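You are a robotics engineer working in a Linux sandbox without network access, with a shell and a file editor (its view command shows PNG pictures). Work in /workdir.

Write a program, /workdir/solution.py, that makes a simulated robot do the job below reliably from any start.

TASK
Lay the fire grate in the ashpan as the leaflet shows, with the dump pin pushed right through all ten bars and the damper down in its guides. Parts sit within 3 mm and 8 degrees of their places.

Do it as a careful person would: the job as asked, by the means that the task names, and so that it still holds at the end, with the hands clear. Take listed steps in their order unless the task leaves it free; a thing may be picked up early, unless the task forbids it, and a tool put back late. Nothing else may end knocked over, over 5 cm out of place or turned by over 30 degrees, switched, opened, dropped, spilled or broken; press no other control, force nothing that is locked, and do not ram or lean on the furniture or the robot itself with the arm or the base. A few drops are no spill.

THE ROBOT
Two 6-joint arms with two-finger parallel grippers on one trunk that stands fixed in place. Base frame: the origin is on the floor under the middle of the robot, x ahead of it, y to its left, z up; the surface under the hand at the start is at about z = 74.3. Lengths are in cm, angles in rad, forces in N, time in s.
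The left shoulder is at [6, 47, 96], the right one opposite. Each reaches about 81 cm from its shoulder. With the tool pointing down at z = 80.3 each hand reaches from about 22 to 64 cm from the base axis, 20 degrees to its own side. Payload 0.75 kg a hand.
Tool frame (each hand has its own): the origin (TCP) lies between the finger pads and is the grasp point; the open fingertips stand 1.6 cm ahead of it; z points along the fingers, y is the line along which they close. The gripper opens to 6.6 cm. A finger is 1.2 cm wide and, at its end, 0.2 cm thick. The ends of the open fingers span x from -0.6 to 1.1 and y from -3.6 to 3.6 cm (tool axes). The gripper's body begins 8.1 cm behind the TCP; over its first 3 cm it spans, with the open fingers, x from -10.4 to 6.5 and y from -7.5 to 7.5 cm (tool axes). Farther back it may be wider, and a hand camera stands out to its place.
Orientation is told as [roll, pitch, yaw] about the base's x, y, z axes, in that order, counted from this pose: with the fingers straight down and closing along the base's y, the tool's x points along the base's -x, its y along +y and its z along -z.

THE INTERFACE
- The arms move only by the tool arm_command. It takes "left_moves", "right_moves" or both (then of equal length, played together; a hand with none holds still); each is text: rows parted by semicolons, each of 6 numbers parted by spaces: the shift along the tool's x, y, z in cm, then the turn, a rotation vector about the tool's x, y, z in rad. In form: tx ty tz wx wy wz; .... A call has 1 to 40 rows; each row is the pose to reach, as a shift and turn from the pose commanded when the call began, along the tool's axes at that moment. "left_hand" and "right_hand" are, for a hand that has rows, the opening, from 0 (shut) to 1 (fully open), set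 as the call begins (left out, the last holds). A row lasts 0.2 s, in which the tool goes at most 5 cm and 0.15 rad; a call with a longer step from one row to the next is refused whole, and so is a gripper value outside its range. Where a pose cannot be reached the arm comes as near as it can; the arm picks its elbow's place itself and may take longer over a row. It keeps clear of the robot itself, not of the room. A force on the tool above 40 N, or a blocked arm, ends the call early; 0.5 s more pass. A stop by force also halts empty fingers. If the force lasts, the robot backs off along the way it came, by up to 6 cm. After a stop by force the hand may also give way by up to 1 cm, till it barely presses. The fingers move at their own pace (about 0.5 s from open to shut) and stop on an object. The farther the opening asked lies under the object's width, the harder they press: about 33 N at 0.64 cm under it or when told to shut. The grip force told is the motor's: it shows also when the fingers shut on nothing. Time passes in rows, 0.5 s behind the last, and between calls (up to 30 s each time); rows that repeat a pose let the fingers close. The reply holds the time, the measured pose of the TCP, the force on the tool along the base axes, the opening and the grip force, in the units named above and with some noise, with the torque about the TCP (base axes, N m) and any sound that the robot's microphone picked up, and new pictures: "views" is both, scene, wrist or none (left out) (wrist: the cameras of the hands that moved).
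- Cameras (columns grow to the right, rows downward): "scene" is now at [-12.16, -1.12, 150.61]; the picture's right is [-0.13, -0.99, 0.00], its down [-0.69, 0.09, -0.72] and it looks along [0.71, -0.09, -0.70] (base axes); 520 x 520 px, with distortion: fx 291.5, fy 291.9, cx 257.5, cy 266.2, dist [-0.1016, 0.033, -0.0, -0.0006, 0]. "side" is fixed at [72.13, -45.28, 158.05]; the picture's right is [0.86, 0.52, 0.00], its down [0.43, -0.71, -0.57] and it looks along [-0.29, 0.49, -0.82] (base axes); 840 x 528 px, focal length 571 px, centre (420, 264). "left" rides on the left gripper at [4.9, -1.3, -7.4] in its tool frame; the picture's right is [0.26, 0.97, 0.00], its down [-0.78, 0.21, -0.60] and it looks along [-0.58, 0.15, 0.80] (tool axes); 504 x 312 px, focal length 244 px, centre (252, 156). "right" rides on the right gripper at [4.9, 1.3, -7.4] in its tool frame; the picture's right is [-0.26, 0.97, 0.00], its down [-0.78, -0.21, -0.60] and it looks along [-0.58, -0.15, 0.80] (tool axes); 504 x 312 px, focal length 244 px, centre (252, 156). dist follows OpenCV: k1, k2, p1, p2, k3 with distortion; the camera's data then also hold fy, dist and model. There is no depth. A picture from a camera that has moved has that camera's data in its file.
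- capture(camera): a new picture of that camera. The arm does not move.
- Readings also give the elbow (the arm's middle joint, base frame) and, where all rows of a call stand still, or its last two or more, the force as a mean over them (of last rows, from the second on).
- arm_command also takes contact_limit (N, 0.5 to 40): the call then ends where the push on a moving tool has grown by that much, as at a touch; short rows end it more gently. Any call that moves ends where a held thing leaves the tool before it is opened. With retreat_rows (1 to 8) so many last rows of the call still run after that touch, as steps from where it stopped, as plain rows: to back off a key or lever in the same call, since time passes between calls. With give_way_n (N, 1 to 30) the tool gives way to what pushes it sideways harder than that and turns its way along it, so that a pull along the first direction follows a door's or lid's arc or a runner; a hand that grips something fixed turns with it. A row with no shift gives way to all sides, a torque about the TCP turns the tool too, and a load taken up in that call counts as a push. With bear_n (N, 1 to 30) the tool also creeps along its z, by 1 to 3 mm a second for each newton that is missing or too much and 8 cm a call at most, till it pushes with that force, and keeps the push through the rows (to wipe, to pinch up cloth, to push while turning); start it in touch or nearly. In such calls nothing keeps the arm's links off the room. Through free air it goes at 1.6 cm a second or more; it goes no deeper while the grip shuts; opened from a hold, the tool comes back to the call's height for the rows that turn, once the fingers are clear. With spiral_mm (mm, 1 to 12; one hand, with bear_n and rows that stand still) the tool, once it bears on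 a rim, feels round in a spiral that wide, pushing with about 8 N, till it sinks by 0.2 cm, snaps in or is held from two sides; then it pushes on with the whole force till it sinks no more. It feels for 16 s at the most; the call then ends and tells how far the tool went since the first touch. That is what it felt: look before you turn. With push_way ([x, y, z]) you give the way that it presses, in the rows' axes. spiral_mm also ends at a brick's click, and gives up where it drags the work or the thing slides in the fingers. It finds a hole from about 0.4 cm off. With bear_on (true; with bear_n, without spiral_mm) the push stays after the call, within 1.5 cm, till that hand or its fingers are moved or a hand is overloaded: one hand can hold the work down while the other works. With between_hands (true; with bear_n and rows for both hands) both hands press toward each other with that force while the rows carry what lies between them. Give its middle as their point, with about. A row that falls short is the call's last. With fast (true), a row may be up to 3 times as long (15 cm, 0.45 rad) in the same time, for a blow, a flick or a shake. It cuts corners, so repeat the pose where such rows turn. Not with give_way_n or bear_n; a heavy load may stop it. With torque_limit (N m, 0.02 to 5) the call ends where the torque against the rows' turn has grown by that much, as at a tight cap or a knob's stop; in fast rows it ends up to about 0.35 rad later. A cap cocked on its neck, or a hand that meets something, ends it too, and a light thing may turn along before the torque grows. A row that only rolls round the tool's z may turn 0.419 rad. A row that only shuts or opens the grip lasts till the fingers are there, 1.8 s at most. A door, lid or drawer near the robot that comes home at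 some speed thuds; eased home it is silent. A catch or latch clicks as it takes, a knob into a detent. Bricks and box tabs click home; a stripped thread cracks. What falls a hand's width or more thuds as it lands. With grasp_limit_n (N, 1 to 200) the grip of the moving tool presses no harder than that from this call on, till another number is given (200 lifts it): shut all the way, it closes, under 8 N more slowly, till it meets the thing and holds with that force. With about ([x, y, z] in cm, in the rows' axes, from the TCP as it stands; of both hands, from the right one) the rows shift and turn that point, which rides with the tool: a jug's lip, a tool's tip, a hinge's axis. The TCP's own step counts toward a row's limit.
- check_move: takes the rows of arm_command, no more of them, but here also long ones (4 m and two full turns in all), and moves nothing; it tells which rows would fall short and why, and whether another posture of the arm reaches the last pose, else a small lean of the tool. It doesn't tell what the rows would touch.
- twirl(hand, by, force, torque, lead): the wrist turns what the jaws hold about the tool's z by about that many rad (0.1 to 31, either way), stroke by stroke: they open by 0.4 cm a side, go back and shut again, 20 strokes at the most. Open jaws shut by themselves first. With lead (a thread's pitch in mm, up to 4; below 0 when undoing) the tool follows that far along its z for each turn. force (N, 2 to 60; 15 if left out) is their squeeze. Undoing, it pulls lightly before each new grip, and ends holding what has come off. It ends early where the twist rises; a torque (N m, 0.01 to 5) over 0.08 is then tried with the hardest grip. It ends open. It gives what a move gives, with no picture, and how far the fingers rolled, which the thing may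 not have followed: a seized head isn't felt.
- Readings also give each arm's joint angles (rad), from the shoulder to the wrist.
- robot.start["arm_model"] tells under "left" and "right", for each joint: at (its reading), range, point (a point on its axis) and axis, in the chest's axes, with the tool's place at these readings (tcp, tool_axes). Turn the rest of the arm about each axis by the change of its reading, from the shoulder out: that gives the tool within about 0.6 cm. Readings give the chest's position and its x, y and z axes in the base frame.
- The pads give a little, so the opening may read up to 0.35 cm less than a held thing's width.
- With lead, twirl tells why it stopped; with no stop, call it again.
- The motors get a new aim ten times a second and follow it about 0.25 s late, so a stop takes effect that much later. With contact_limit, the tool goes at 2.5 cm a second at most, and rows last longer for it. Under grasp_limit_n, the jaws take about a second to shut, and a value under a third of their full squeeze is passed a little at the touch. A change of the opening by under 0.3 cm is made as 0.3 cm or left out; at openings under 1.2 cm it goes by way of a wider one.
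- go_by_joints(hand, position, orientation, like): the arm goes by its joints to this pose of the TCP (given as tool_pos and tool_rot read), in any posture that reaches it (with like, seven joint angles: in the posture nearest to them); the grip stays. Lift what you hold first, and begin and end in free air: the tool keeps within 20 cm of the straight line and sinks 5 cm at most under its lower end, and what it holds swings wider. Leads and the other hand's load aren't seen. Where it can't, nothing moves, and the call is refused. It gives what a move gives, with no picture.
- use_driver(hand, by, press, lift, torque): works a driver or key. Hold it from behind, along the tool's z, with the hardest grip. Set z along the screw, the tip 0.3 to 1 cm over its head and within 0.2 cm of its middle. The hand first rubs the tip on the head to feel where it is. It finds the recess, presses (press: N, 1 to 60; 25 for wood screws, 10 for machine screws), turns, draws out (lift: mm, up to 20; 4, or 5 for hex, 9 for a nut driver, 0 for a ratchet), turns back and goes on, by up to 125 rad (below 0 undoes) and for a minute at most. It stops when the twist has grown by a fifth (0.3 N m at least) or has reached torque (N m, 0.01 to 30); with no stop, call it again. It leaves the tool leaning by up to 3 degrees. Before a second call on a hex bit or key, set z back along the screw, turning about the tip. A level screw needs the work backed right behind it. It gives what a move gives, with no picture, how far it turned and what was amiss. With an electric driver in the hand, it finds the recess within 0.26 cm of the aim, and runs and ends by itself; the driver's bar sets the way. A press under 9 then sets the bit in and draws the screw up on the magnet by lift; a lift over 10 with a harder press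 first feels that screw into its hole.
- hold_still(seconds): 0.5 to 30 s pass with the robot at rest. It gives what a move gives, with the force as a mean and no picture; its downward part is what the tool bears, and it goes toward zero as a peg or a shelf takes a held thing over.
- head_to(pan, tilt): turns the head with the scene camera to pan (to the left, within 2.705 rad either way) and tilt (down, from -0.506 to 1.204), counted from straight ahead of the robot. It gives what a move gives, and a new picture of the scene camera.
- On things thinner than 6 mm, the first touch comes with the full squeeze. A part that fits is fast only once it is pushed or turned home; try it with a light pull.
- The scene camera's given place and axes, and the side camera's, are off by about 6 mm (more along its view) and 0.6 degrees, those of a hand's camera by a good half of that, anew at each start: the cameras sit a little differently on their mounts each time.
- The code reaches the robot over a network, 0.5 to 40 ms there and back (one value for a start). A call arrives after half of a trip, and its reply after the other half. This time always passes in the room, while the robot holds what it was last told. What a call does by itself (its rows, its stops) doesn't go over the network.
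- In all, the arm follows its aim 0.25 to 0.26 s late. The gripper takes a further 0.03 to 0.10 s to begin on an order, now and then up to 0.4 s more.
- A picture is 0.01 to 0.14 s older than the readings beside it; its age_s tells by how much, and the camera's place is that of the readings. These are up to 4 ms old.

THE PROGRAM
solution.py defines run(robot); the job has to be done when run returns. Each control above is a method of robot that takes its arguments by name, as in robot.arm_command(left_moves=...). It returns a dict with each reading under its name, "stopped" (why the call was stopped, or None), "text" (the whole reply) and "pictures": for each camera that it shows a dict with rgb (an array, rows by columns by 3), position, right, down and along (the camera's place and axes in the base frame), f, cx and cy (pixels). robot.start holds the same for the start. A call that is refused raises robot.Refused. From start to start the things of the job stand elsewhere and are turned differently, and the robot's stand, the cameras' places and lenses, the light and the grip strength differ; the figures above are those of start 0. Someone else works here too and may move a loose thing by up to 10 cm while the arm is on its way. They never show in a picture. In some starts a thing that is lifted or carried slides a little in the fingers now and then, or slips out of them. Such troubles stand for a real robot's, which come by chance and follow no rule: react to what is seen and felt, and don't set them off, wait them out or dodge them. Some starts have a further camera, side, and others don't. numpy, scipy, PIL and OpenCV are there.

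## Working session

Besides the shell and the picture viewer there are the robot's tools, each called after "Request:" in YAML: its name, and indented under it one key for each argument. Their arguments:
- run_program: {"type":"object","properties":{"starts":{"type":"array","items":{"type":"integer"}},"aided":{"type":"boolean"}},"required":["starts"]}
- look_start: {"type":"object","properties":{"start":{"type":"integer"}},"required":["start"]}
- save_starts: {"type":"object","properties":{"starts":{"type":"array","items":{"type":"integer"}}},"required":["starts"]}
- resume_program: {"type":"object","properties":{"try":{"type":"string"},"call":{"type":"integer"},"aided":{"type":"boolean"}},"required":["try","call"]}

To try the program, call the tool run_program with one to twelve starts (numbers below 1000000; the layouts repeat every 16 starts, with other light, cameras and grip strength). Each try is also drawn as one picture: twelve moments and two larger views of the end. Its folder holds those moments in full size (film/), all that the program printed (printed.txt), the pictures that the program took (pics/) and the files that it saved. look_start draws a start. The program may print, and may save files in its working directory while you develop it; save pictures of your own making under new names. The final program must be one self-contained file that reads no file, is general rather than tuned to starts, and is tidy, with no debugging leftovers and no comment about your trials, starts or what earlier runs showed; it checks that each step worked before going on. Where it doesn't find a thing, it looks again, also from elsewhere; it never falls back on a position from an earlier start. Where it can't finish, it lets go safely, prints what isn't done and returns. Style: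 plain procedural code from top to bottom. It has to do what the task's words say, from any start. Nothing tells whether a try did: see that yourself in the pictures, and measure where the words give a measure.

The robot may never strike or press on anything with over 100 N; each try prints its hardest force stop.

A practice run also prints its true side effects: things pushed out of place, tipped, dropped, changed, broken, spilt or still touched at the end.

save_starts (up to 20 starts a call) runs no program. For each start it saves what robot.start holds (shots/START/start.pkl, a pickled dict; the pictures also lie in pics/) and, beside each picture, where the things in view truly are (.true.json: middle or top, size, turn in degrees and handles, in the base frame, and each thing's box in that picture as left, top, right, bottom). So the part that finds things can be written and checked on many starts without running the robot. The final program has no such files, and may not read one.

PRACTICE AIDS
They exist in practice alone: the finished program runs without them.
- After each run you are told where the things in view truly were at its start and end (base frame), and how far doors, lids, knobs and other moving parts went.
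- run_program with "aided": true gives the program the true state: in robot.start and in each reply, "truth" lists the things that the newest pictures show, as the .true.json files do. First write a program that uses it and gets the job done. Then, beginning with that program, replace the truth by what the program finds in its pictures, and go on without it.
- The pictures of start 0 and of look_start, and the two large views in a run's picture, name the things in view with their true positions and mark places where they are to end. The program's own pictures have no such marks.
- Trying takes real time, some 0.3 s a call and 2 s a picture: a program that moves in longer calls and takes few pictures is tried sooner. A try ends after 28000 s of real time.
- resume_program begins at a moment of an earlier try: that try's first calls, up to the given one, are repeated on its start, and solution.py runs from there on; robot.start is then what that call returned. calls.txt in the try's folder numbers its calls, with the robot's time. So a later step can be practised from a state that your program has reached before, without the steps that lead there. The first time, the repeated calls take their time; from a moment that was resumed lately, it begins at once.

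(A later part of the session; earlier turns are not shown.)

```bash
cd /workdir; cat src/d_vision.py src/e_setup.py
```

```text
# ---------------------------------------------------------------- seeing


def warmth(rgb):
    """How much redder than blue a colour is. Shade hardly changes that."""
    return 3 * (rgb[..., 0] - rgb[..., 2]) / (rgb.sum(-1) + 60)


def slopes_of(rgb):
    """The slopes of a picture's colours and warmth along its columns and rows, at three blurs."""
    rgb, slopes = rgb.astype(np.float32), {}
    for blur in (0.7, 1.5, 3.0):
        smooth = cv2.GaussianBlur(rgb, (0, 0), blur)
        light = cv2.GaussianBlur(rgb.mean(2), (0, 0), blur + 2)[..., None] + 15
        gain = np.float32(np.hypot(blur, 1) * 2.5 / 8)
        slopes[blur] = [gain * np.dstack([cv2.Sobel(smooth, -1, *way) / light,
                                          cv2.Sobel(warmth(smooth), -1, *way)])
                        for way in ((1, 0), (0, 1))]
    return slopes


def view_of(picture):
    axes = np.array([picture["right"], picture["down"], picture["along"]]).T
    return Record(rgb=picture["rgb"], slopes=slopes_of(picture["rgb"]), focal=picture["f"],
                  centre=np.array([picture["cx"], picture["cy"]]) - 0.5,
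                  size=np.array(picture["rgb"].shape[1::-1]),
                  told=pose(picture["position"], Rotation.from_matrix(axes).as_matrix()))


def project(view, points):
    return view.centre + view.focal * points[..., :2] / np.maximum(points[..., 2:], 1e-3)


def rays_through(view, pixels):
    return np.c_[(pixels - view.centre) / view.focal, np.ones(len(pixels))]


def cast(view, bodies, pixels):
    """What the pixels show of bodies (shape, pose in the camera): depth, body, stuff, normal."""
    rays = rays_through(view, pixels)
    depth, normal = np.full(len(rays), 1e3), np.zeros((len(rays), 3))
    owner, stuff = np.full(len(rays), -1), np.full(len(rays), STUFF["unknown"])
    for number, (shape, place) in enumerate(bodies):
        corners = apply(place, shape.corners)
        low, high = project(view, corners).min(1), project(view, corners).max(1)
        cut = corners[..., 2].min(1) < 0.3
        low[cut], high[cut] = -1e4, 1e4
        shown = np.nonzero((corners[..., 2].max(1) > 0.3) & (high > -9).all(1)
                           & (low < view.size + 9).all(1))[0]
        u, v = pixels[:, :1], pixels[:, 1:]
        ray, which = np.nonzero((u > low[shown, 0]) & (u < high[shown, 0])
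                                & (v > low[shown, 1]) & (v < high[shown, 1]))
        which = shown[which]
        normals = shape.planes[..., :3] @ place[:3, :3].T
        offsets = shape.planes[..., 3] - normals @ place[:3, 3]
        facing = np.einsum("ijk,ik->ij", normals[which], rays[ray])
        far = -offsets[which] / np.where(np.abs(facing) < 1e-9, 1e-9, facing)
        entries = np.where(facing < 0, far, -1e9)
        entry = entries.max(1)
        hit = np.nonzero((entry < np.where(facing < 0, 1e9, far).min(1)) & (entry > 0.3)
                         & (entry < depth[ray]))[0]
        hit = hit[np.argsort(-entry[hit])]
        depth[ray[hit]], owner[ray[hit]] = entry[hit], number
        stuff[ray[hit]] = shape.stuff[which[hit]]
        normal[ray[hit]] = normals[which[hit], entries[hit].argmax(1)]
    return depth, owner, stuff, normal


def edge_points(view, shape, place, spacing):
    """Points (camera frame) on the edges that face the camera, and their normals in the picture."""
    a, b = apply(place, shape.edges[:, 0]), apply(place, shape.edges[:, 1])
    faces = np.einsum("ijk,ik->ij", shape.edges[:, 2:] @ place[:3, :3].T, a)
    keep = (faces.min(1) < 0) & (np.maximum(a[:, 2], b[:, 2]) > 2)
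    a, b = a[keep], b[keep]
    for near, far in ((a, b), (b, a)):
        cut = near[:, 2] < 2
        near[cut] += (far - near)[cut] * ((2 - near[cut, 2]) / (far - near)[cut, 2])[:, None]
    run = project(view, b) - project(view, a)
    length = np.linalg.norm(run, axis=1)
    counts = np.where(length > 3, np.clip(np.round(length / spacing), 1, 600), 0).astype(int)
    edge = np.repeat(np.arange(len(a)), counts)
    share = (np.arange(len(edge)) - np.repeat(np.cumsum(counts) - counts, counts) + 0.5) / counts[edge]
    share = share * a[edge, 2] / (share * a[edge, 2] + (1 - share) * b[edge, 2])
    points = a[edge] + (b - a)[edge] * share[:, None]
    inside = ((project(view, points) > 2) & (project(view, points) < view.size - 3)).all(1)
    return points[inside], unit(run)[edge[inside]] @ np.array([[0, 1], [-1, 0]])


def outline(view, camera, bodies, wanted, spacing=5.0):
    """Samples of the wanted bodies' visible edges, with the contrast that each should show.
    It is left open (0) between faces of like brightness, and at faces that mirror: grazing ones,
    and bright steel near the hand."""
    bodies = [(shape, inverse(camera) @ place) for shape, place in bodies]
    found = [edge_points(view, *bodies[number], spacing) for number in wanted]
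    owner = np.repeat(wanted, [len(points) for points, _ in found])
    points, across = (np.vstack(part) for part in zip(*found))
    pixels = project(view, points)
    probes = np.vstack([pixels + across * step for step in (-0.05, 0.05, -1.2, 1.2, -3.5, 3.5)])
    depth, _, stuff, normal = (a.reshape(6, len(pixels), *a.shape[1:])
                               for a in cast(view, bodies, probes))
    lit = np.clip(normal @ camera[2, :3], 0, 1)[..., None] ** 1.5
    colour = PALETTE[stuff, 0] * lit + PALETTE[stuff, 1] * (1 - lit)
    close, contrast = (2 * (colour[k + 1] - colour[k])
                       / (colour[k + 1] + colour[k]).mean(1, keepdims=True) for k in (0, 2))
    step = np.abs(depth[0] - depth[1]) > 0.3
    crease = ~step & (stuff[0] == stuff[1])
    hidden = (depth[:2].min(0) < points[:, 2] - 0.08) | (
        (stuff == STUFF["robot"]) & (depth < points[:, 2] + 1)).any(0)
    mirrors = (np.abs((normal[2:4] * unit(points)).sum(2)) < 0.2) | (
        (stuff[2:4] == STUFF["bearer"]) & (depth[2:4] < 14))
    plain = ~(mirrors | (stuff[2:4] == STUFF["unknown"])).any(0)
    sure = ((contrast * close).sum(1) > 0.03) & plain & (
        (np.abs(contrast.mean(1)) > np.where(crease, 0.3, 0.54)) | (np.ptp(contrast, axis=1) > 0.6))
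    alone = (np.abs(colour[:2] - colour[2:4]).max((0, 2)) < 10) & (
        step | (np.linalg.norm(close, axis=1) > 0.2))
    warmer = warmth(colour[3]) - warmth(colour[2])
    tint = np.sign(warmer) * (np.abs(warmer) > 0.18) * plain
    keep = ~hidden & (sure | alone)
    return Record(view=view, camera=camera, owner=owner[keep], points=points[keep],
                  pixels=pixels[keep], across=across[keep], sides=stuff[2:, keep],
                  contrast=np.c_[unit(contrast) * sure[:, None], tint][keep])


def pixel_motion(marks):
    """How the samples' pixels move with a twist of the samples in the kit's frame."""
    x, y, z = marks.points.T
    by_shift = marks.view.focal * np.array([[1 / z, 0 * z, -x / z ** 2], [0 * z, 1 / z, -y / z ** 2]])
    by_shift = by_shift.transpose(2, 0, 1) @ marks.camera[:3, :3].T
    by_turn = np.cross(apply(marks.camera, marks.points)[:, None], by_shift)
    return np.concatenate([by_shift, by_turn], 2)


def edge_motion(marks):
    """How far each sample moves across its edge with a twist."""
    return np.einsum("ij,ijk->ik", marks.across, pixel_motion(marks))


def rise_at(view, blur, pixels, across, contrast, method=cv2.INTER_LINEAR):
    """How well the picture shows each sample's edge, at each of its trial pixels."""
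    du, dv = (cv2.remap(image, pixels.astype(np.float32), None, method) for image in view.slopes[blur])
    slope = du * np.float32(across[:, None, :1]) + dv * np.float32(across[:, None, 1:])
    tinted, slope = slope[..., 3] * np.float32(contrast[:, 3:]), slope[..., :3]
    rise, either = (slope @ np.float32(contrast[:, :3, None]))[..., 0], ~contrast[:, :3].any(1)
    rise[either] = 0.8 * np.sqrt(np.einsum("ijk,ijk->ij", slope[either], slope[either])) - 0.08
    return np.where(tinted > 0.1, np.maximum(rise, tinted), rise)


def find_edges(marks, reach):
    """For each sample the offset of the best edge of its contrast, and that edge's weight."""
    steps = np.arange(-reach - 1, reach + 1.01, 0.5)
    rise = rise_at(marks.view, 0.7, marks.pixels[:, None] + marks.across[:, None] * steps[:, None],
                   marks.across, marks.contrast, cv2.INTER_CUBIC)
    before, here, after = rise[:, :-2], rise[:, 1:-1], rise[:, 2:]
    weight = np.where((here >= before) & (here > after) & (here > 0.08),
                      here / (np.abs(here) + 0.3), 0)
    best = np.arange(len(rise)), (weight * np.exp(-0.5 * (steps[1:-1] / reach) ** 2)).argmax(1)
    bow = np.minimum((before - 2 * here + after)[best], -1e-6)
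    offset = steps[1:-1][best[1]] + 0.25 * (before - after)[best] / bow
    return np.where(weight[best] > 0, offset, 0), weight[best]


def best_twist(job, outlines, covariance):
    """Try many twists of the outlines' samples, narrowing in on the one that lays them on edges."""
    def score_of(tries, blur):
        score = -0.004 * (tries ** 2).sum(1)
        for marks, some, motion in zip(outlines, chosen, motions):
            rise = rise_at(marks.view, blur, marks.pixels[some, None] + tries @ motion.transpose(0, 2, 1),
                           marks.across[some], marks.contrast[some])
            score = score + (rise / (np.abs(rise) + 0.3)).sum(0) / total
        return score

    root = np.linalg.cholesky(covariance + 1e-10 * np.eye(6))
    chosen = [job.dice.permutation(len(marks.pixels))[:300 // len(outlines)] for marks in outlines]
    motions = [pixel_motion(marks)[some] @ root for marks, some in zip(outlines, chosen)]
    total = sum(map(len, chosen))
    sway = sum(np.einsum("ijk,ijl->kl", motion, motion) for motion in motions) / total
    rounds = [(3.0, 1500), (3.0, 700)] * int(np.trace(sway) > 30) + [(1.5, 600), (1.5, 400), (1.5, 300)]
    tries = job.dice.normal(size=(rounds[0][1], 6))
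    for number, (blur, count) in enumerate(rounds):
        tries[-1] = 0
        best = tries[np.argsort(-score_of(tries, blur))[:20]]
        step = blur * (1.2 if number < len(rounds) - 2 else 0.6)
        narrow = np.linalg.inv(np.linalg.cholesky(2 * sway / step ** 2 + 6 * np.eye(6)))
        parents = best[(job.dice.random(count) ** 2 * 20).astype(int)]
        tries = np.vstack([best, parents + job.dice.normal(size=(count, 6)) @ narrow])
    return root @ best[0]


def finger_outline(view, arm):
    bodies = finger_bodies(inverse(arm.mount), view.opening)
    points, across = map(np.vstack, zip(*(edge_points(view, *body, 4.0) for body in bodies)))
    pixels = project(view, points)
    left, right = (cast(view, bodies, pixels + across * step)[1] for step in (-1.5, 1.5))
    keep = ((left < 0) != (right < 0)) & (apply(arm.mount, points)[:, 2] > -3)
    return Record(view=view, camera=arm.mount, points=points[keep], pixels=pixels[keep],
                  across=(across * np.where(left < 0, -1, 1)[:, None])[keep],
                  contrast=unit(np.tile([1, 1, 1, 0], (keep.sum(), 1))))


def calibrate_mount(job, arm, views):
    """Find the camera's true place on the hand from the outlines of the open fingers."""
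    told = arm.mount
    lightest = Record(**vars(views[0]))
    lightest.slopes = slopes_of(np.max([view.rgb for view in views], 0))
    for shift in (0.45, 0.25, 0.1):
        about = twists(arm.mount[:3, 3], arm.mount[:3, :3])
        twist = best_twist(job, [finger_outline(lightest, arm)],
                           about @ spread((shift, shift, 2 * shift), 0.002) @ about.T)
        arm.mount = nudged(arm.mount, -twists(-arm.mount[:3, 3]) @ twist)
    for reach in (8, 6, 3, 3):
        firmness = np.linalg.inv(spread(0.5, 0.006))
        pull = firmness @ between(arm.mount, told)
        for view in views:
            marks = finger_outline(view, arm)
            offset, found = find_edges(marks, reach)
            effect = -edge_motion(marks) @ twists(arm.mount[:3, 3])
            weight = 0.05 * found / (1 + (3 * offset / reach) ** 2)
            firmness = firmness + effect.T @ (effect * weight[:, None])
            pull = pull + effect.T @ (weight * offset)
        arm.mount = nudged(arm.mount, np.linalg.solve(firmness, pull))
    offset, found = find_edges(finger_outline(lightest, arm), 3)
    return np.mean((found > 0) & (np.abs(offset) < 2))


# ---------------------------------------------------------------- keeping track

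SEEN = 0.5  # the share of a part's edges that must show where they are expected
DISCREDITED = -25  # a part counts as gone when so many more of its edges failed to show than did
IN_HAND_DRIFT = spread((0.03, 0.008, 0.03), (0.003, 0.008, 0.003))
PUSHED = spread((0.5, 0.5, 0), (0, 0, 0.04))


def carrier_pose(job, thing):
    """The pose of what the part is told relative to: a hand, the pan or the board."""
    if thing.on is None:
        return np.eye(4)
    return place_of(job, thing.on) if thing.on is job.pan else tool_pose(thing.on)


def place_of(job, thing):
    return carrier_pose(job, thing) @ nudged(thing.pose, thing.errors)


def located(job):
    """The parts whose places are known."""
    return [t for t in job.things if not (t.lost or t.on is job.pan and job.pan.lost)]


def set_place(job, thing, place, on, covariance):
    """Begin a part's estimate anew."""
    thing.on, thing.lost, thing.credit = on, False, 0
    thing.pose, thing.errors[:] = inverse(carrier_pose(job, thing)) @ place, 0
    job.covariance[thing.slot], job.covariance[:, thing.slot] = 0, 0
    loosen(job, thing, covariance)


def loosen(job, thing, covariance):
    """Add doubt along the carrier's axes. A held part turns about the fingertips."""
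    about = twists(TIP - thing.pose[:3, 3]) if thing.on in job.arms else np.eye(6)
    job.covariance[thing.slot, thing.slot] += about @ covariance @ about.T


def fade_rest(job, arm, step):
    kept = 0.9 * np.exp(-np.linalg.norm(step * (1, 1, 1, 15, 15, 15)) / 10)
    slot = slice(arm.slot.start + REST.start, arm.slot.stop)
    job.errors[slot] *= kept
    job.covariance[slot] *= kept
    job.covariance[:, slot] *= kept
    job.covariance[slot, slot] += REST_SPREAD * (1 - kept ** 2)


def state_twists(job, item):
    """How each number in the filter moves an arm's hand or a part."""
    result = np.zeros((6, len(job.errors)))
    if item in job.arms:
        result[:, item.slot] = error_twists(item, item.joints)
        return result
    if item.on is not None:
        result = state_twists(job, item.on)
    result[:, item.slot] = twists(place_of(job, item)[:3, 3], carrier_pose(job, item)[:3, :3])
    return result


def finger_bodies(tool, opening):
    return [(FINGERS[side], tool @ pose(Y * side * opening / 2)) for side in BOTH]


def hand_bodies(arm, tool, opening):
    return finger_bodies(tool, opening) + [(HANDS[arm.side], tool)]


def arm_bodies(arm, joints=None):
    joints = arm.joints if joints is None else joints
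    forearm = wrist_frames(arm, joints)[0] @ forward(arm, joints + arm.errors[BEND])[2]
    return hand_bodies(arm, tool_pose(arm, joints), arm.opening) + [(FOREARM, forearm)]


def other(job, arm):
    return job.arms[arm is job.arms[0]]


def scene_bodies(job, arm, things):
    """The board, the given parts, and what else may hide them or lie behind them."""
    return ([(SHAPES["board"], np.eye(4))] + [(t.shape, place_of(job, t)) for t in things]
            + [(GROUND, np.eye(4))] + finger_bodies(tool_pose(arm), arm.opening)
            + arm_bodies(other(job, arm)))


def snap(job, arm):
    view = view_of(job.robot.capture(camera=arm.name)["pictures"][arm.name])
    view.arm, view.joints, view.opening, view.taken = arm, arm.joints, arm.opening, False
    return view


def expected_outline(job, view, things, group, spacing):
    """The outline of a group of the parts (0: the board) as the filter expects it in a view."""
    return outline(view, camera_pose(view.arm, view.arm.joints), scene_bodies(job, view.arm, things),
                   group, spacing)


def pull_in(job, views, things, group, moves, covariance):
    """Shift the estimates so that the group's outlines lie on edges. A far shift is taken only
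    if the outlines then lie clearly better than after a near one."""
    def outlines():
        found = [expected_outline(job, view, things, group, 4.0) for view in views]
        return [marks for marks in found if len(marks.pixels)]

    def agreement(twist):
        job.errors[:] = start + gain @ twist
        edges = [find_edges(marks, 2) for marks in outlines()]
        met = sum(np.sum((found > 0) & (np.abs(offset) < 1.3)) for offset, found in edges)
        return met / (5 + sum(len(found) for _, found in edges))

    start, expected = job.errors.copy(), outlines()
    if sum(len(marks.pixels) for marks in expected) < 20:
        return
    uncertain = moves @ covariance @ moves.T + 1e-10 * np.eye(6)
    gain = covariance @ moves.T @ np.linalg.inv(uncertain)
    twist, motion = best_twist(job, expected, uncertain), np.vstack(list(map(edge_motion, expected)))
    if np.mean((motion @ twist) ** 2) > 4:
        near = best_twist(job, expected, np.linalg.inv(np.linalg.inv(uncertain)
                                                       + 4 * motion.T @ motion / len(motion)))
        if agreement(twist) < agreement(near) + 0.06:
            twist = near
    job.errors[:] = start + gain @ twist


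def fit_edges(job, views, things, trusted, expected):
    """Refine all estimates on the trusted outlines. Gives the new covariance, and for each view
    and body how many samples were to show and how many did."""
    prior, bodies = np.linalg.inv(job.covariance), len(things) + 1
    for reach in (4, 3, 2):
        moves = np.array([np.zeros((6, len(job.errors)))] + [state_twists(job, t) for t in things])
        rows = [(np.zeros((0, len(job.errors))), np.zeros(0), np.zeros(0), np.zeros(0, int))]
        for number, view in enumerate(views):
            marks = view.marks = expected_outline(job, view, things, range(bodies), 5.0)
            if len(marks.pixels):
                relative = (moves - state_twists(job, view.arm))[marks.owner]
                rows.append((np.einsum("ik,ikn->in", edge_motion(marks), relative),
                             *find_edges(marks, reach), number * bodies + marks.owner))
        effect, offset, found, owner = map(np.concatenate, zip(*rows))
        step = np.zeros(len(job.errors))
        for _ in range(4):
            astray = 3.5 * (offset - effect @ step) / reach
            weight = 0.3 * found * trusted.flat[owner] / (1 + astray ** 2)
            firmness = prior + effect.T @ (effect * weight[:, None])
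            pull = effect.T @ (weight * offset) + prior @ (expected - job.errors)
            step = np.linalg.solve(firmness, pull)
        job.errors += step
    met = (found > 0) & (np.abs(offset - effect @ step) < 1.3)
    for number, view in enumerate(views): view.met = met[owner // bodies == number]
    return np.linalg.inv(firmness), *(np.bincount(owner, counted, trusted.size).reshape(-1, bodies)
                                      for counted in (None, met))


def update(job, views):
    """Update the filter from hand cameras' pictures that were taken as the arms now stand, and
    note how well each part showed."""
    expected, things = job.errors.copy(), located(job)
    job.covariance += job.board_drift
    for thing in job.things:
        thing.shown = thing.share = 0
        loosen(job, thing, IN_HAND_DRIFT if thing.on in job.arms else spread(0.008, 0.0008))
    sway = [np.trace(job.covariance[t.slot, t.slot] * (1, 1, 1, 36, 36, 36)) ** 0.5 for t in things]
    loose = [t for t, amount in zip(things, sway) if amount > 0.15 or t.on in job.arms]
    firm = [0] + [k + 1 for k, t in enumerate(things) if t not in loose and t.on not in loose]
    for view in views:
        pull_in(job, [view], things, firm, -state_twists(job, view.arm), 2 * job.covariance)
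    for thing in loose:
        own = np.zeros(len(job.errors))
        own[thing.slot] = 1
        group = [k + 1 for k, t in enumerate(things) if t is thing or t.on is thing]
        pull_in(job, views, things, group, state_twists(job, thing) * own,
                2 * job.covariance * np.outer(own, own))
    trusted = np.ones((len(views), len(things) + 1), bool)
    covariance, shown, met = fit_edges(job, views, things, trusted, expected)
    trusted = met >= SEEN * shown
    taken = (met * trusted).sum(1) >= np.maximum(25, 0.35 * shown.sum(1))
    if not (trusted.all() and taken.all()):
        covariance = fit_edges(job, views, things, trusted & taken[:, None], expected)[0]
    job.covariance = (covariance + covariance.T) / 2
    for number, thing in enumerate(things, 1):
        thing.shown = shown[:, number].sum()
        thing.share = met[:, number].sum() / max(thing.shown, 1)
        thing.credit = min(thing.credit + (met - SEEN * shown)[taken, number].sum(), 30)
    for view, good in zip(views, taken):
        arm, view.taken = view.arm, good
        view.camera = camera_pose(arm, arm.joints)
        view.robot = finger_bodies(tool_pose(arm), arm.opening) + arm_bodies(other(job, arm))


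def absorb(job, views):
    """Update the filter. If the pan and what lies in it don't show where they were, see whether
    they show clearly better a little way off."""
    def grate_share(more):
        job.errors[:], job.covariance = errors, covariance.copy()
        for thing, credit in zip(job.things, credits):
            thing.credit = credit
        loosen(job, job.pan, more * PUSHED)
        update(job, views)
        grate = [t for t in job.things if t is job.pan or t.on is job.pan]
        return (20 + sum(t.share * t.shown for t in grate)) / (20 + sum(t.shown for t in grate))

    errors, covariance, credits = job.errors.copy(), job.covariance, [t.credit for t in job.things]
    share = grate_share(0)
    if share < SEEN + 0.05 and grate_share(1) < max(share + 0.2, SEEN + 0.15):
        grate_share(0)
        job.pan.credit -= 30 * (share < SEEN - 0.1)


# ---------------------------------------------------------------- setting up

# Where the board's holders would keep each kind of part. The cameras check every one.
HOLDERS = dict(pan=[pose()], bearer=[pose((12.5, y, 1.9)) for y in (-13.5, 13.5)],
               bar=[pose((0, y, 1.2)) for y in BAR_HOLDERS], pin=[pose((-12.6, 13.5, 1.7))],
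               damper=[pose((-11.55, -15, 2.2), turn(-0.035 * Y))])
BOARD_TOP = 75.5


def new_job(robot):
    job = Record(robot=robot, arms=[], things=[], dice=np.random.default_rng(0),
                 errors=np.zeros(138), covariance=np.zeros((138, 138)))
    for number, (name, side) in enumerate((("right", 1), ("left", -1))):
        model, slot = robot.start["arm_model"][name], slice(24 * number, 24 * number + 24)
        root = np.array(robot.start["chest position"]) + model["point"][1]
        job.arms.append(Record(name=name, side=side, root=root, slot=slot, errors=job.errors[slot],
                               shoulder=pose(root - (46, 0, BOARD_TOP)),
                               limits=np.array(model["range"], float)[JOINTS], halted=False))
        job.covariance[slot, slot] = block_diag(
            np.diag([0.012, 0.008, 0.008, 0.035, 0.025, 0.06]) ** 2, spread(0.5, 0.005),
            spread(0.15, 0.005), REST_SPREAD)
    take_readings(job, robot.start)
    for arm in job.arms:
        told = view_of(robot.start["pictures"][arm.name]).told
        arm.mount = inverse(pose(arm.root) @ forward(arm, arm.joints)[0]) @ told
    for kind, places in HOLDERS.items():
        for place in places:
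            first = 48 + 6 * len(job.things)
            thing = Record(name=f"{kind} {len(job.things)}", kind=kind, shape=SHAPES[kind],
                           slot=slice(first, first + 6), errors=job.errors[first:first + 6],
                           shown=0, share=0, failures=0, missed=[], missing=False)
            job.things.append(thing)
            set_place(job, thing, place, None, spread(0.06, 0.006))
    job.pan = job.things[0]
    return job


def find_board(picture):
    """The board's pose in the base frame: where the most bare wood fills its outline."""
    xs, ys = np.arange(10, 100, 0.5), np.arange(-60, 60, 0.5)
    points = np.stack([*np.meshgrid(xs, ys, indexing="ij"), np.full((len(xs), len(ys)), BOARD_TOP)], 2)
    axes = np.array([picture["right"], picture["down"], picture["along"]])
    lens = np.array([[picture["f"], 0, picture["cx"] - 0.5],
                     [0, picture.get("fy", picture["f"]), picture["cy"] - 0.5], [0, 0, 1]])
    pixels = cv2.projectPoints((points.reshape(-1, 3) - picture["position"]) @ axes.T, 0 * X, 0 * X,
                               lens, np.array(picture.get("dist", np.zeros(5)), float))[0]
    plan = cv2.remap(picture["rgb"], pixels.reshape(len(xs), len(ys), 2).astype(np.float32), None,
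                     cv2.INTER_LINEAR).astype(np.float32) + 8
    red, green, blue = plan.transpose(2, 0, 1)
    wood = np.float32((red > 1.15 * blue) & (red < 2.2 * blue) & (green > 0.76 * red)
                      & (green < 1.02 * red) & (red > 70))
    best = (0, None)
    grid = np.stack(np.meshgrid(*[np.arange(-38, 38.1, 0.5)] * 2, indexing="ij"), 2)
    for yaw in np.arange(-0.6, 0.61, 0.02):
        outside = (np.abs(grid @ turn(Z * yaw)[:2, :2]) - (16, 27)).max(2)
        rim = np.float32(np.clip(-outside, -0.5, 0.5) * (np.abs(outside) < 3))
        score = cv2.filter2D(wood, -1, rim / rim.clip(0).sum(), borderType=cv2.BORDER_CONSTANT)
        row, column = np.unravel_index(score.argmax(), score.shape)
        if score.max() > best[0]:
            best = score.max(), pose((xs[row], ys[column], BOARD_TOP), turn(Z * yaw))
    return best[1] if best[0] > 0.35 else None


def place_kit(job, board):
    """Tell the arms' places in the kit's frame. What is wrong in the board's pose moves both."""
    moves = np.zeros((len(job.errors), 6))
    for arm in job.arms:
        arm.shoulder = inverse(board) @ pose(arm.root)
        moves[arm.slot][SHOULDER] = twists(-arm.shoulder[:3, 3])
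    job.covariance += moves @ np.diag([1.2, 1.0, 0.3, 0.002, 0.002, 0.015]) ** 2 @ moves.T
    job.board = board
    job.board_drift = moves @ np.diag([0.012, 0.012, 0, 0, 0, 0.0004]) ** 2 @ moves.T
```

```bash
cd /workdir; cat src/f_clear.py src/fb_find.py
```

```text
# ---------------------------------------------------------------- keeping clear

CARRIED = spread((0.3, 0.01, 0.3), (0.005, 0.05, 0.005))  # how a part may slide between the pads


def distance_to(shape, points, reach):
    """The points' least distance from the shape (below 0 inside it), or reach if that is less."""
    margin = max(reach, 0)
    points = points[(np.abs(points - shape.middle) < shape.half + margin).all(1)]
    point, which = np.nonzero(((points[:, None] > shape.low - margin)
                               & (points[:, None] < shape.high + margin)).all(2))
    planes = shape.planes[which]
    beyond = np.einsum("ijk,ik->ij", planes[..., :3], points[point]) + planes[..., 3]
    return beyond.max(1).min(initial=reach)


def gap(these, those, reach):
    """The least distance between two lists of bodies, or reach if that is less."""
    def bounds(bodies):
        return (np.array([apply(place, shape.middle) for shape, place in bodies]),
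                np.array([np.abs(place[:3, :3]) @ shape.half for shape, place in bodies]))

    (here, this_half), (there, that_half) = bounds(these), bounds(those)
    apart = (np.abs(here[:, None] - there) - this_half[:, None] - that_half).max(2)
    for i, j in np.argwhere(apart < reach):
        (this, this_place), (that, that_place) = these[i], those[j]
        relative = inverse(that_place) @ this_place
        reach = distance_to(that, apply(relative, this.dots), reach)
        reach = distance_to(this, apply(inverse(relative), that.dots), reach)
    return reach


def obstacles(job, without=None):
    """Everything that stands still, but for one part."""
    return ([(shape, np.eye(4)) for shape in (SHAPES["board"], GROUND, SURROUNDINGS)]
            + [(STAND, inverse(job.board))]
            + [(t.shape, place_of(job, t)) for t in located(job)
               if t is not without and t.on not in job.arms])


def in_hand(thing):
    return nudged(thing.pose, thing.errors)


def load_of(job, arm):
    return next((thing for thing in job.things if thing.on is arm), None)


def laden_bodies(job, arm, joints):
    load = load_of(job, arm)
    return arm_bodies(arm, joints) + (
        [(load.shape, tool_pose(arm, joints) @ in_hand(load))] if load else [])


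def joint_path(arm, stops):
    """Rows of at most about 2.5 cm and 0.1 rad through these joint angles."""
    path = []
    for start, end in zip(stops, stops[1:]):
        poses = [forward(arm, joints)[0] for joints in np.linspace(start, end, 7)]
        count = max(rows_for(6 * between(a, b), 2.5) for a, b in zip(poses, poses[1:]))
        path += list(np.linspace(start, end, count + 1)[1:]) if (start != end).any() else []
    return path


def lifted(joints, angle):
    """The arm swung up at its shoulder, the hand's lean kept as far as the wrist allows."""
    return joints + angle * np.array([0, -1, 0, 0, np.cos(joints[3]) * (joints[4] < 1.7), 0])


def departures(start, end):
    """The ways to set out. In a stretched arm the friction of shoulder and elbow, turning against
    each other, reads as the force limit. So it had better swing up first and bend after."""
    bend = min(end[2], 0.9) - start[2]
    if bend < 0.05:
        return [[start]]
    up = lifted(start, 0.6 * bend)
    return [[start, up, up + bend * np.array([0, 0.05, 1, 0, -np.cos(up[3]), 0])], [start]]


def route(job, arm, end):
    """A clear path to these joint angles, over the top if need be, or None."""
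    start, partner = arm.joints, other(job, arm)
    around = obstacles(job) + laden_bodies(job, partner, partner.joints)
    rooms = [0.7 * max(gap(laden_bodies(job, arm, joints), around, 2), 0.1) - 0.25
             for joints in (start, end)]

    def clear(joints):
        need = min(margin, *(room + 4 * np.linalg.norm(joints - stop)
                             for room, stop in zip(rooms, (start, end))))
        return gap(laden_bodies(job, arm, joints), around, need) >= need

    swings = sorted(product((0, 0.04, 0.09, 0.16, 0.28), repeat=2), key=sum)
    for first, margin in product(departures(start, end), (2.0, 1.0)):
        ways = [[lifted(first[-1], up), lifted(end, down)] for up, down in swings]
        ways += [[lifted(first[-1], up), (start + end + bulge * parked(arm)) / (2 + bulge),
                  lifted(end, up)] for bulge in (1, 3, 20) for up in (0, 0.09, 0.2)]
        for stops in ways:
            path = joint_path(arm, [*first, *stops, end])
            if all(map(clear, path[2::3])) and all(map(clear, path)):
                return path
    return None


def parked(arm):
    return backward(arm, pose((21, 7 * arm.side, 6), FINGERS_DOWN))


def go_to(job, arm, end, opening=None):
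    """Travel to these joint angles. False if there is no way or the arm was stopped."""
    partner = other(job, arm)
    arm.opening = opening or arm.opening
    path = route(job, arm, end)
    crowded = gap(laden_bodies(job, arm, end), arm_bodies(partner), 2) < 2
    if (path is None or crowded) and not load_of(job, partner):
        follow(job, partner, route(job, partner, parked(partner)) or [])
        path = route(job, arm, end)
    arrived = path is not None and follow(job, arm, path, opening)
    if load_of(job, arm):
        loosen(job, load_of(job, arm), CARRIED)
    return arrived


def travel(job, arm, goal, opening=None):
    return go_to(job, arm, joints_for(arm, goal), opening)


def park(job, arm):
    return np.abs(arm.joints - parked(arm)).max() < 0.1 or go_to(job, arm, parked(arm))


def vantage(job, arm, target, wish, distance, around, room=2.5):
    """A clear pose from which the hand's camera sees the target, looking about along wish."""
    sight = unit(TIP + 0.5 * X - arm.mount[:3, 3])
    choices = []
    for yaw, pitch, roll in product(np.arange(-12, 12) * np.pi / 12, np.arange(-2, 5) * 0.25,
                                    (-0.5, -0.25, 0, 0.25, 0.5)):
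        axes = turn(Z * yaw) @ turn(-Y * pitch) @ turn(X * roll) @ FINGERS_DOWN
        astray = np.linalg.norm(axes @ sight - unit(np.array(wish, float)))
        if astray < 0.9:
            tool = pose(target - axes @ (sight * distance + arm.mount[:3, 3]), axes)
            cost = 3 * astray + 0.5 * abs(roll) + 0.2 * abs(yaw) + strain(arm, tool)
            choices.append((cost, len(choices), tool))
    for cost, _, tool in sorted(choices):
        if cost < np.inf and gap(hand_bodies(arm, tool, FULL_OPENING), around, room) >= room:
            return tool
    return None


def look_at(job, arm, target, wish, distance, around=(), room=2.5):
    """Bring the open hand's camera to see the target. Gives the picture, or None."""
    partner = other(job, arm)
    around = [*around, *obstacles(job), *laden_bodies(job, partner, partner.joints)]
    tool = vantage(job, arm, np.array(target, float), wish, distance, around, room)
    if tool is None or not travel(job, arm, tool, FULL_OPENING):
        return None
    return snap(job, arm)
# ---------------------------------------------------------------- finding a part anew

WAYS = 12  # the directions that lines in a picture are sorted into
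FLIPS = [turned(axis * np.pi) for axis in (0 * X, X, Y, Z)]


def way_of(run):
    return np.arctan2(run[..., 1], run[..., 0]) * (WAYS / np.pi)


def pixel_index(view, pixels):
    """The rows and columns of these pixels, and which of them lie in the picture."""
    whole = np.clip(pixels + 0.5, 0, view.size - 1).astype(int)
    return whole[..., 1], whole[..., 0], ((pixels > 1) & (pixels < view.size - 2)).all(-1)


def line_distances(view, pixels, runs):
    """For each direction, every pixel's distance from those of the points that run that way."""
    maps = np.full((WAYS, *view.size[::-1]), 255, np.uint8)
    rows, columns, _ = pixel_index(view, pixels)
    for step in (0, 1):
        maps[np.floor(way_of(runs) + step).astype(int) % WAYS, rows, columns] = 0
    return np.array([cv2.distanceTransform(one, cv2.DIST_L2, 5) for one in maps]).clip(0, 30)


def find_novel_lines(view, known):
    """Note in the view how deep the known bodies lie, and the lines that they don't explain."""
    bodies = [(shape, inverse(view.camera) @ place) for shape, place in known + view.robot]
    grid = np.mgrid[1:view.size[1]:3, 1:view.size[0]:3][::-1].transpose(1, 2, 0)
    depth, _, stuff, _ = cast(view, bodies, grid.reshape(-1, 2))
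    depth = np.where(stuff == STUFF["robot"], depth - 1, depth).reshape(grid.shape[:2])
    view.depth = cv2.resize(depth, tuple(view.size), interpolation=cv2.INTER_NEAREST)
    points, across = map(np.vstack, zip(*(edge_points(view, *body, 2.0) for body in bodies)))
    shown = cast(view, bodies, project(view, points))[0] > points[:, 2] - 0.3
    view.explained = line_distances(view, project(view, points[shown]), across[shown, ::-1] * (1, -1)) < 2
    tones = np.uint8(np.sqrt(view.rgb / 255) * 255)
    found = [cv2.createLineSegmentDetector(cv2.LSD_REFINE_STD, 0.8, 0.6, 1.3).detect(tone)[0]
             for tone in cv2.split(tones)]
    view.lines, pixels, runs = [], [np.zeros((1, 2))], [np.ones((1, 2))]
    for start, end in np.vstack([lines.reshape(-1, 2, 2) for lines in found if lines is not None]):
        along = np.linspace(start, end, int(np.linalg.norm(end - start)) + 2)
        rows, columns, _ = pixel_index(view, along)
        novel = ~view.explained[int(np.round(way_of(end - start))) % WAYS, rows, columns]
        pixels.append(along[novel])
        runs.append(np.tile(end - start, (novel.sum(), 1)))
        if novel.sum() > 18:
            view.lines.append(along[novel][[0, -1]])
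    view.novel = np.uint8(8 * line_distances(view, np.vstack(pixels), np.vstack(runs)))


def line_evidence(view, points, runs, blur):
    """What the view says for (up to 0.6) or against (down to -0.4) edges through these points."""
    points, runs = (points - view.camera[:3, 3]) @ view.camera[:3, :3], runs @ view.camera[:3, :3]
    rows, columns, inside = pixel_index(view, project(view, points))
    ways = np.round(way_of(runs * points[..., 2:] - points * runs[..., 2:])).astype(int) % WAYS
    nearness = np.exp(-0.5 * (view.novel[ways, rows, columns] / np.float32(8 * blur)) ** 2)
    in_sight = inside & (points[..., 2] < view.depth[rows, columns] + 0.6)
    return np.where(view.explained[ways, rows, columns], 0.0, nearness - 0.4) * in_sight


def lines_in_space(views, centre, radius, heights, longest):
    """Lift the pictures' novel lines to the heights at which the other pictures show them too."""
    levels = np.arange(*heights, 0.3)
    first, second = np.indices((len(levels),) * 2).reshape(2, -1)
    found = []
    for view in views:
        for line in view.lines:
            rays, eye = rays_through(view, line) @ view.camera[:3, :3].T, view.camera[:3, 3]
            ends = eye + rays[:, None] * ((levels - eye[2]) / np.minimum(rays[:, 2:], -0.01))[..., None]
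            starts, runs = ends[0, first], ends[1, second] - ends[0, first]
            length = np.linalg.norm(runs, axis=1)
            fits = (np.linalg.norm((starts + runs / 2 - centre)[:, :2], axis=1) < radius) & (
                length < longest + 1.5) & (length > 1.8)
            if fits.any():
                starts, runs = starts[fits], runs[fits]
                points = starts[:, None] + runs[:, None] * np.linspace(0.05, 0.95, 8)[:, None]
                score = sum(line_evidence(v, points, runs[:, None], 1.5).mean(1) for v in views)
                best = (score - 0.3 * np.abs(runs[:, 2]) / length[fits]).argmax()
                found.append((score[best] * length[fits][best], starts[best], runs[best]))
    kept = []
    for _, start, run in sorted(found, key=lambda line: -line[0]):
        if len(kept) < 40 and all(np.linalg.norm(np.cross([start - a, start + run - a], unit(b))) > 0.4
                                  or abs((start + run / 2 - a - b / 2) @ unit(b)) > 3 for a, b in kept):
            kept.append((start, run))
    return kept


def edge_samples(shape, count=110):
    """Points along a shape's outer edges, and beyond the ends of its longest, where none may run."""
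    starts, runs = shape.edges[:, 0], shape.edges[:, 1] - shape.edges[:, 0]
    lengths = np.linalg.norm(runs, axis=1)
    along = (np.arange(count) + 0.5) / count * lengths.sum()
    edge = np.searchsorted(np.cumsum(lengths), along)
    share = (np.cumsum(lengths)[edge] - along) / lengths[edge]
    long = np.nonzero(lengths > 0.7 * lengths.max())[0]
    long = long[::1 + len(long) // 8]
    beyond = np.r_[-1.5 / lengths[long], 1 + 1.5 / lengths[long]]
    edge, share = np.r_[edge, long, long], np.r_[share, beyond]
    points = starts[edge] + runs[edge] * share[:, None]
    depth = (shape.planes[..., :3] @ points.T + shape.planes[..., 3:]).max(1)
    keep = (depth < 0.01).sum(0) < 2
    weight = np.r_[np.full(count, lengths.sum() / count), np.full(len(beyond), -1.5)]
    return Record(points=points[keep], runs=runs[edge][keep], normals=shape.edges[edge][keep, 2:],
                  weight=weight[keep], long=shape.edges[long, :2])


def line_score(views, samples, places, blur):
    """How well the novel lines bear out each of these poses."""
    axes, origins = np.float32(places[:, :3, :3]).transpose(0, 2, 1), np.float32(places[:, None, :3, 3])
    points, runs = np.float32(samples.points) @ axes + origins, np.float32(samples.runs) @ axes
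    sharp = (samples.normals[:, 0] * samples.normals[:, 1]).sum(1) < 0.4
    score = 0
    for view in views:
        eyes = (axes @ (view.camera[:3, 3] - origins[:, 0])[..., None])[..., 0]
        one, two = (eyes @ normals.T > (normals * samples.points).sum(1)
                    for normals in samples.normals.transpose(1, 0, 2))
        evidence = line_evidence(view, points, runs, blur)
        evidence = np.where(samples.weight < 0, evidence.clip(0), evidence)
        score = score + (evidence * ((one ^ two) + 0.5 * (one & two & sharp))) @ samples.weight
    return score


def frame_along(start, run):
    across = unit(np.cross(run, (0.3, 0.2, 1)))
    return pose(start, np.c_[unit(run), across, np.cross(unit(run), across)])


def likely_poses(job, views, shape, lines):
    """For each line in space the pose that best lays one of the shape's long edges along it."""
    samples, found = edge_samples(shape), []
    rolls = np.array([turned(X * angle) for angle in np.arange(20) * np.pi / 10])
    for start, run in lines:
        places = np.vstack([
            frame_along(start + run * share, run) @ rolls @ inverse(frame_along(a + (b - a) * share, b - a))
            for edge in samples.long for a, b in (edge, edge[::-1]) for share in (0, 0.5, 1)])
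        for blur, size in ((3, 1), (3, 0.7), (2, 0.5), (2, 0.3), (1.5, 0.2), (1.5, 0)):
            score = line_score(views, samples, places, blur)
            parents = np.repeat(places[np.argsort(-score)[:8]], 25, 0)
            steps = job.dice.normal(size=(200, 2, 3)) * size
            steps = steps * [[0.15], [0.03]] + steps[..., :1] * unit(run) * [[0.7], [0.15]]
            steps[::25] = 0
            places = parents.copy()
            places[:, :3, :3] = Rotation.from_rotvec(steps[:, 1]).as_matrix() @ parents[:, :3, :3]
            places[:, :3, 3] += steps[:, 0]
        found.append((score.max(), places[0]))
    kept = []
    for _, place in sorted(found, key=lambda pair: -pair[0]):
        if len(kept) < 6 and all(min(np.linalg.norm(between(place @ flip, one) * (1, 1, 1, 3, 3, 3))
                                     for flip in FLIPS) > 1 for one in kept):
            kept.append(place)
    return kept


def off_colour(view, marks, shape):
    """For each edge sample, whether the part's face beside it shows a quite different hue."""
    wrong = np.zeros(len(marks.pixels), bool)
    for near, far, step in zip(marks.sides[:2], marks.sides[2:], (-2.3, 2.3)):
        rows, columns, _ = pixel_index(view, marks.pixels + marks.across * step)
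        hue = unit(view.rgb[rows, columns] + 5.0) - unit(PALETTE[near, 0])
        wrong |= (near == far) & np.isin(near, shape.stuff) & (np.linalg.norm(hue, axis=1) > 0.25)
    return wrong


def fit_alone(views, shape, place, known):
    """Lay a part's outline on the pictures' edges, and score how well it lies there."""
    for reach in (5, 3, 2, 2):
        firmness, pull, score, shown = np.linalg.inv(spread(0.4, 0.08)), 0, 0, 0
        for view in views:
            marks = outline(view, view.camera, [(shape, place)] + known + view.robot, [0], 3.0)
            if len(marks.pixels):
                offset, found = find_edges(marks, reach)
                effect = edge_motion(marks) @ twists(place[:3, 3])
                weight = 0.3 * found / (1 + (3 * offset / reach) ** 2)
                firmness = firmness + effect.T @ (effect * weight[:, None])
                pull = pull + effect.T @ (weight * offset)
                rows, columns, _ = pixel_index(view, marks.pixels)
                ways = np.round(way_of(marks.across) + WAYS / 2).astype(int) % WAYS
                fit = (found > 0) * (0.6 + found) / 1.3 * np.exp(-0.5 * (offset / 1.0) ** 2) - 0.45
                fit = np.where(view.explained[ways, rows, columns], fit.clip(None, 0), fit)
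                score += fit.sum() - 0.7 * off_colour(view, marks, shape).sum()
                shown += len(fit)
        place = nudged(place, np.linalg.solve(firmness, pull + np.zeros(6)))
    return Record(place=place, score=score, shown=shown)


def best_pose(job, views, thing, centre, heights, guesses):
    """The lost part's likeliest pose round the centre, as these pictures show it, or None.
    It has to touch the things that are known, and not to sink into them."""
    known = [(SHAPES["board"], np.eye(4)), (GROUND, np.eye(4))] + [
        (t.shape, place_of(job, t)) for t in located(job)]
    for view in views:
        find_novel_lines(view, known)
    lines = lines_in_space(views, centre, 16, heights, 2 * thing.shape.half.max())
    fits = [fit_alone(views, thing.shape, place, known)
            for place in [*guesses, *likely_poses(job, views, thing.shape, lines)]]
    fits += [fit_alone(views, thing.shape, fit.place @ flip, known)
             for fit in sorted(fits, key=lambda fit: -fit.score)[:2] for flip in FLIPS[1:]]
    if thing.on in job.arms:
        known = finger_bodies(tool_pose(thing.on), thing.on.opening)
    for fit in fits:
        fit.gap = gap([(thing.shape, fit.place)], known, 1.0)
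        fit.score *= np.clip(1.2 - 0.7 * abs(fit.gap), 0, 1) * (abs(fit.gap) < 0.8)
    job.fits = fits
    return max((fit for fit in fits if fit.score > 10), key=lambda fit: fit.score, default=None)


UNKNOWN_ROOM = [(shape_of([box((-20, 20), (-32, 32), (-2, 6.5), "unknown")], 2.0), np.eye(4))]


def views_round(job, target, distance, count):
    """Pictures of a place from several sides, taken by the nearer hand that is free."""
    arm = min((arm for arm in job.arms if not load_of(job, arm)),
              key=lambda arm: np.linalg.norm(arm.shoulder[:3, 3] - target))
    out = unit((target - arm.shoulder[:3, 3]) * (1, 1, 0))
    sideways = np.cross(Z, out)
    wishes = [0.4 * out + 0.7 * sideways, 0.4 * out - 0.7 * sideways, 1.1 * out, -0.2 * out]
    views = []
    for wish in wishes[:count]:
        view = look_at(job, arm, target, wish - Z, distance, UNKNOWN_ROOM)
        if view:
            absorb(job, [view])
            views.append(view)
    return views


def search(job, thing):
    """Find a lost part, in its hand or near where it was, or else anywhere about the board."""
    last, held = place_of(job, thing), thing.on in job.arms
    others = [np.array([x, y, 1.0]) for x in (-12, 9) for y in (-22, 0, 22)]
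    others.sort(key=lambda centre: np.linalg.norm(centre - last[:3, 3]))
    seats = [place_of(job, job.pan) @ seat for seat in SEATS.get(thing.kind, [])]
    guesses = [last] + [place for place in HOLDERS[thing.kind] + seats
                        if np.linalg.norm(between(last, place)[:3]) < 7 and not held]
    for centre in [last[:3, 3]] if held else [last[:3, 3] * (1, 1, 0) + 2 * Z] + others:
        heights = centre[2] + np.array([-8, 8]) if held else (-2, 10)
        views = views_round(job, centre, 27, 4)
        fit = best_pose(job, views, thing, centre, heights, guesses) if len(views) > 1 else None
        if fit:
            views += views_round(job, fit.place[:3, 3], 20, 3)
            fit = best_pose(job, views, thing, fit.place[:3, 3], heights, [fit.place])
        if fit and fit.score > max(50, 0.12 * fit.shown):
            set_place(job, thing, fit.place, thing.on if held else None, spread(0.08, 0.015))
            return True
    return False
```

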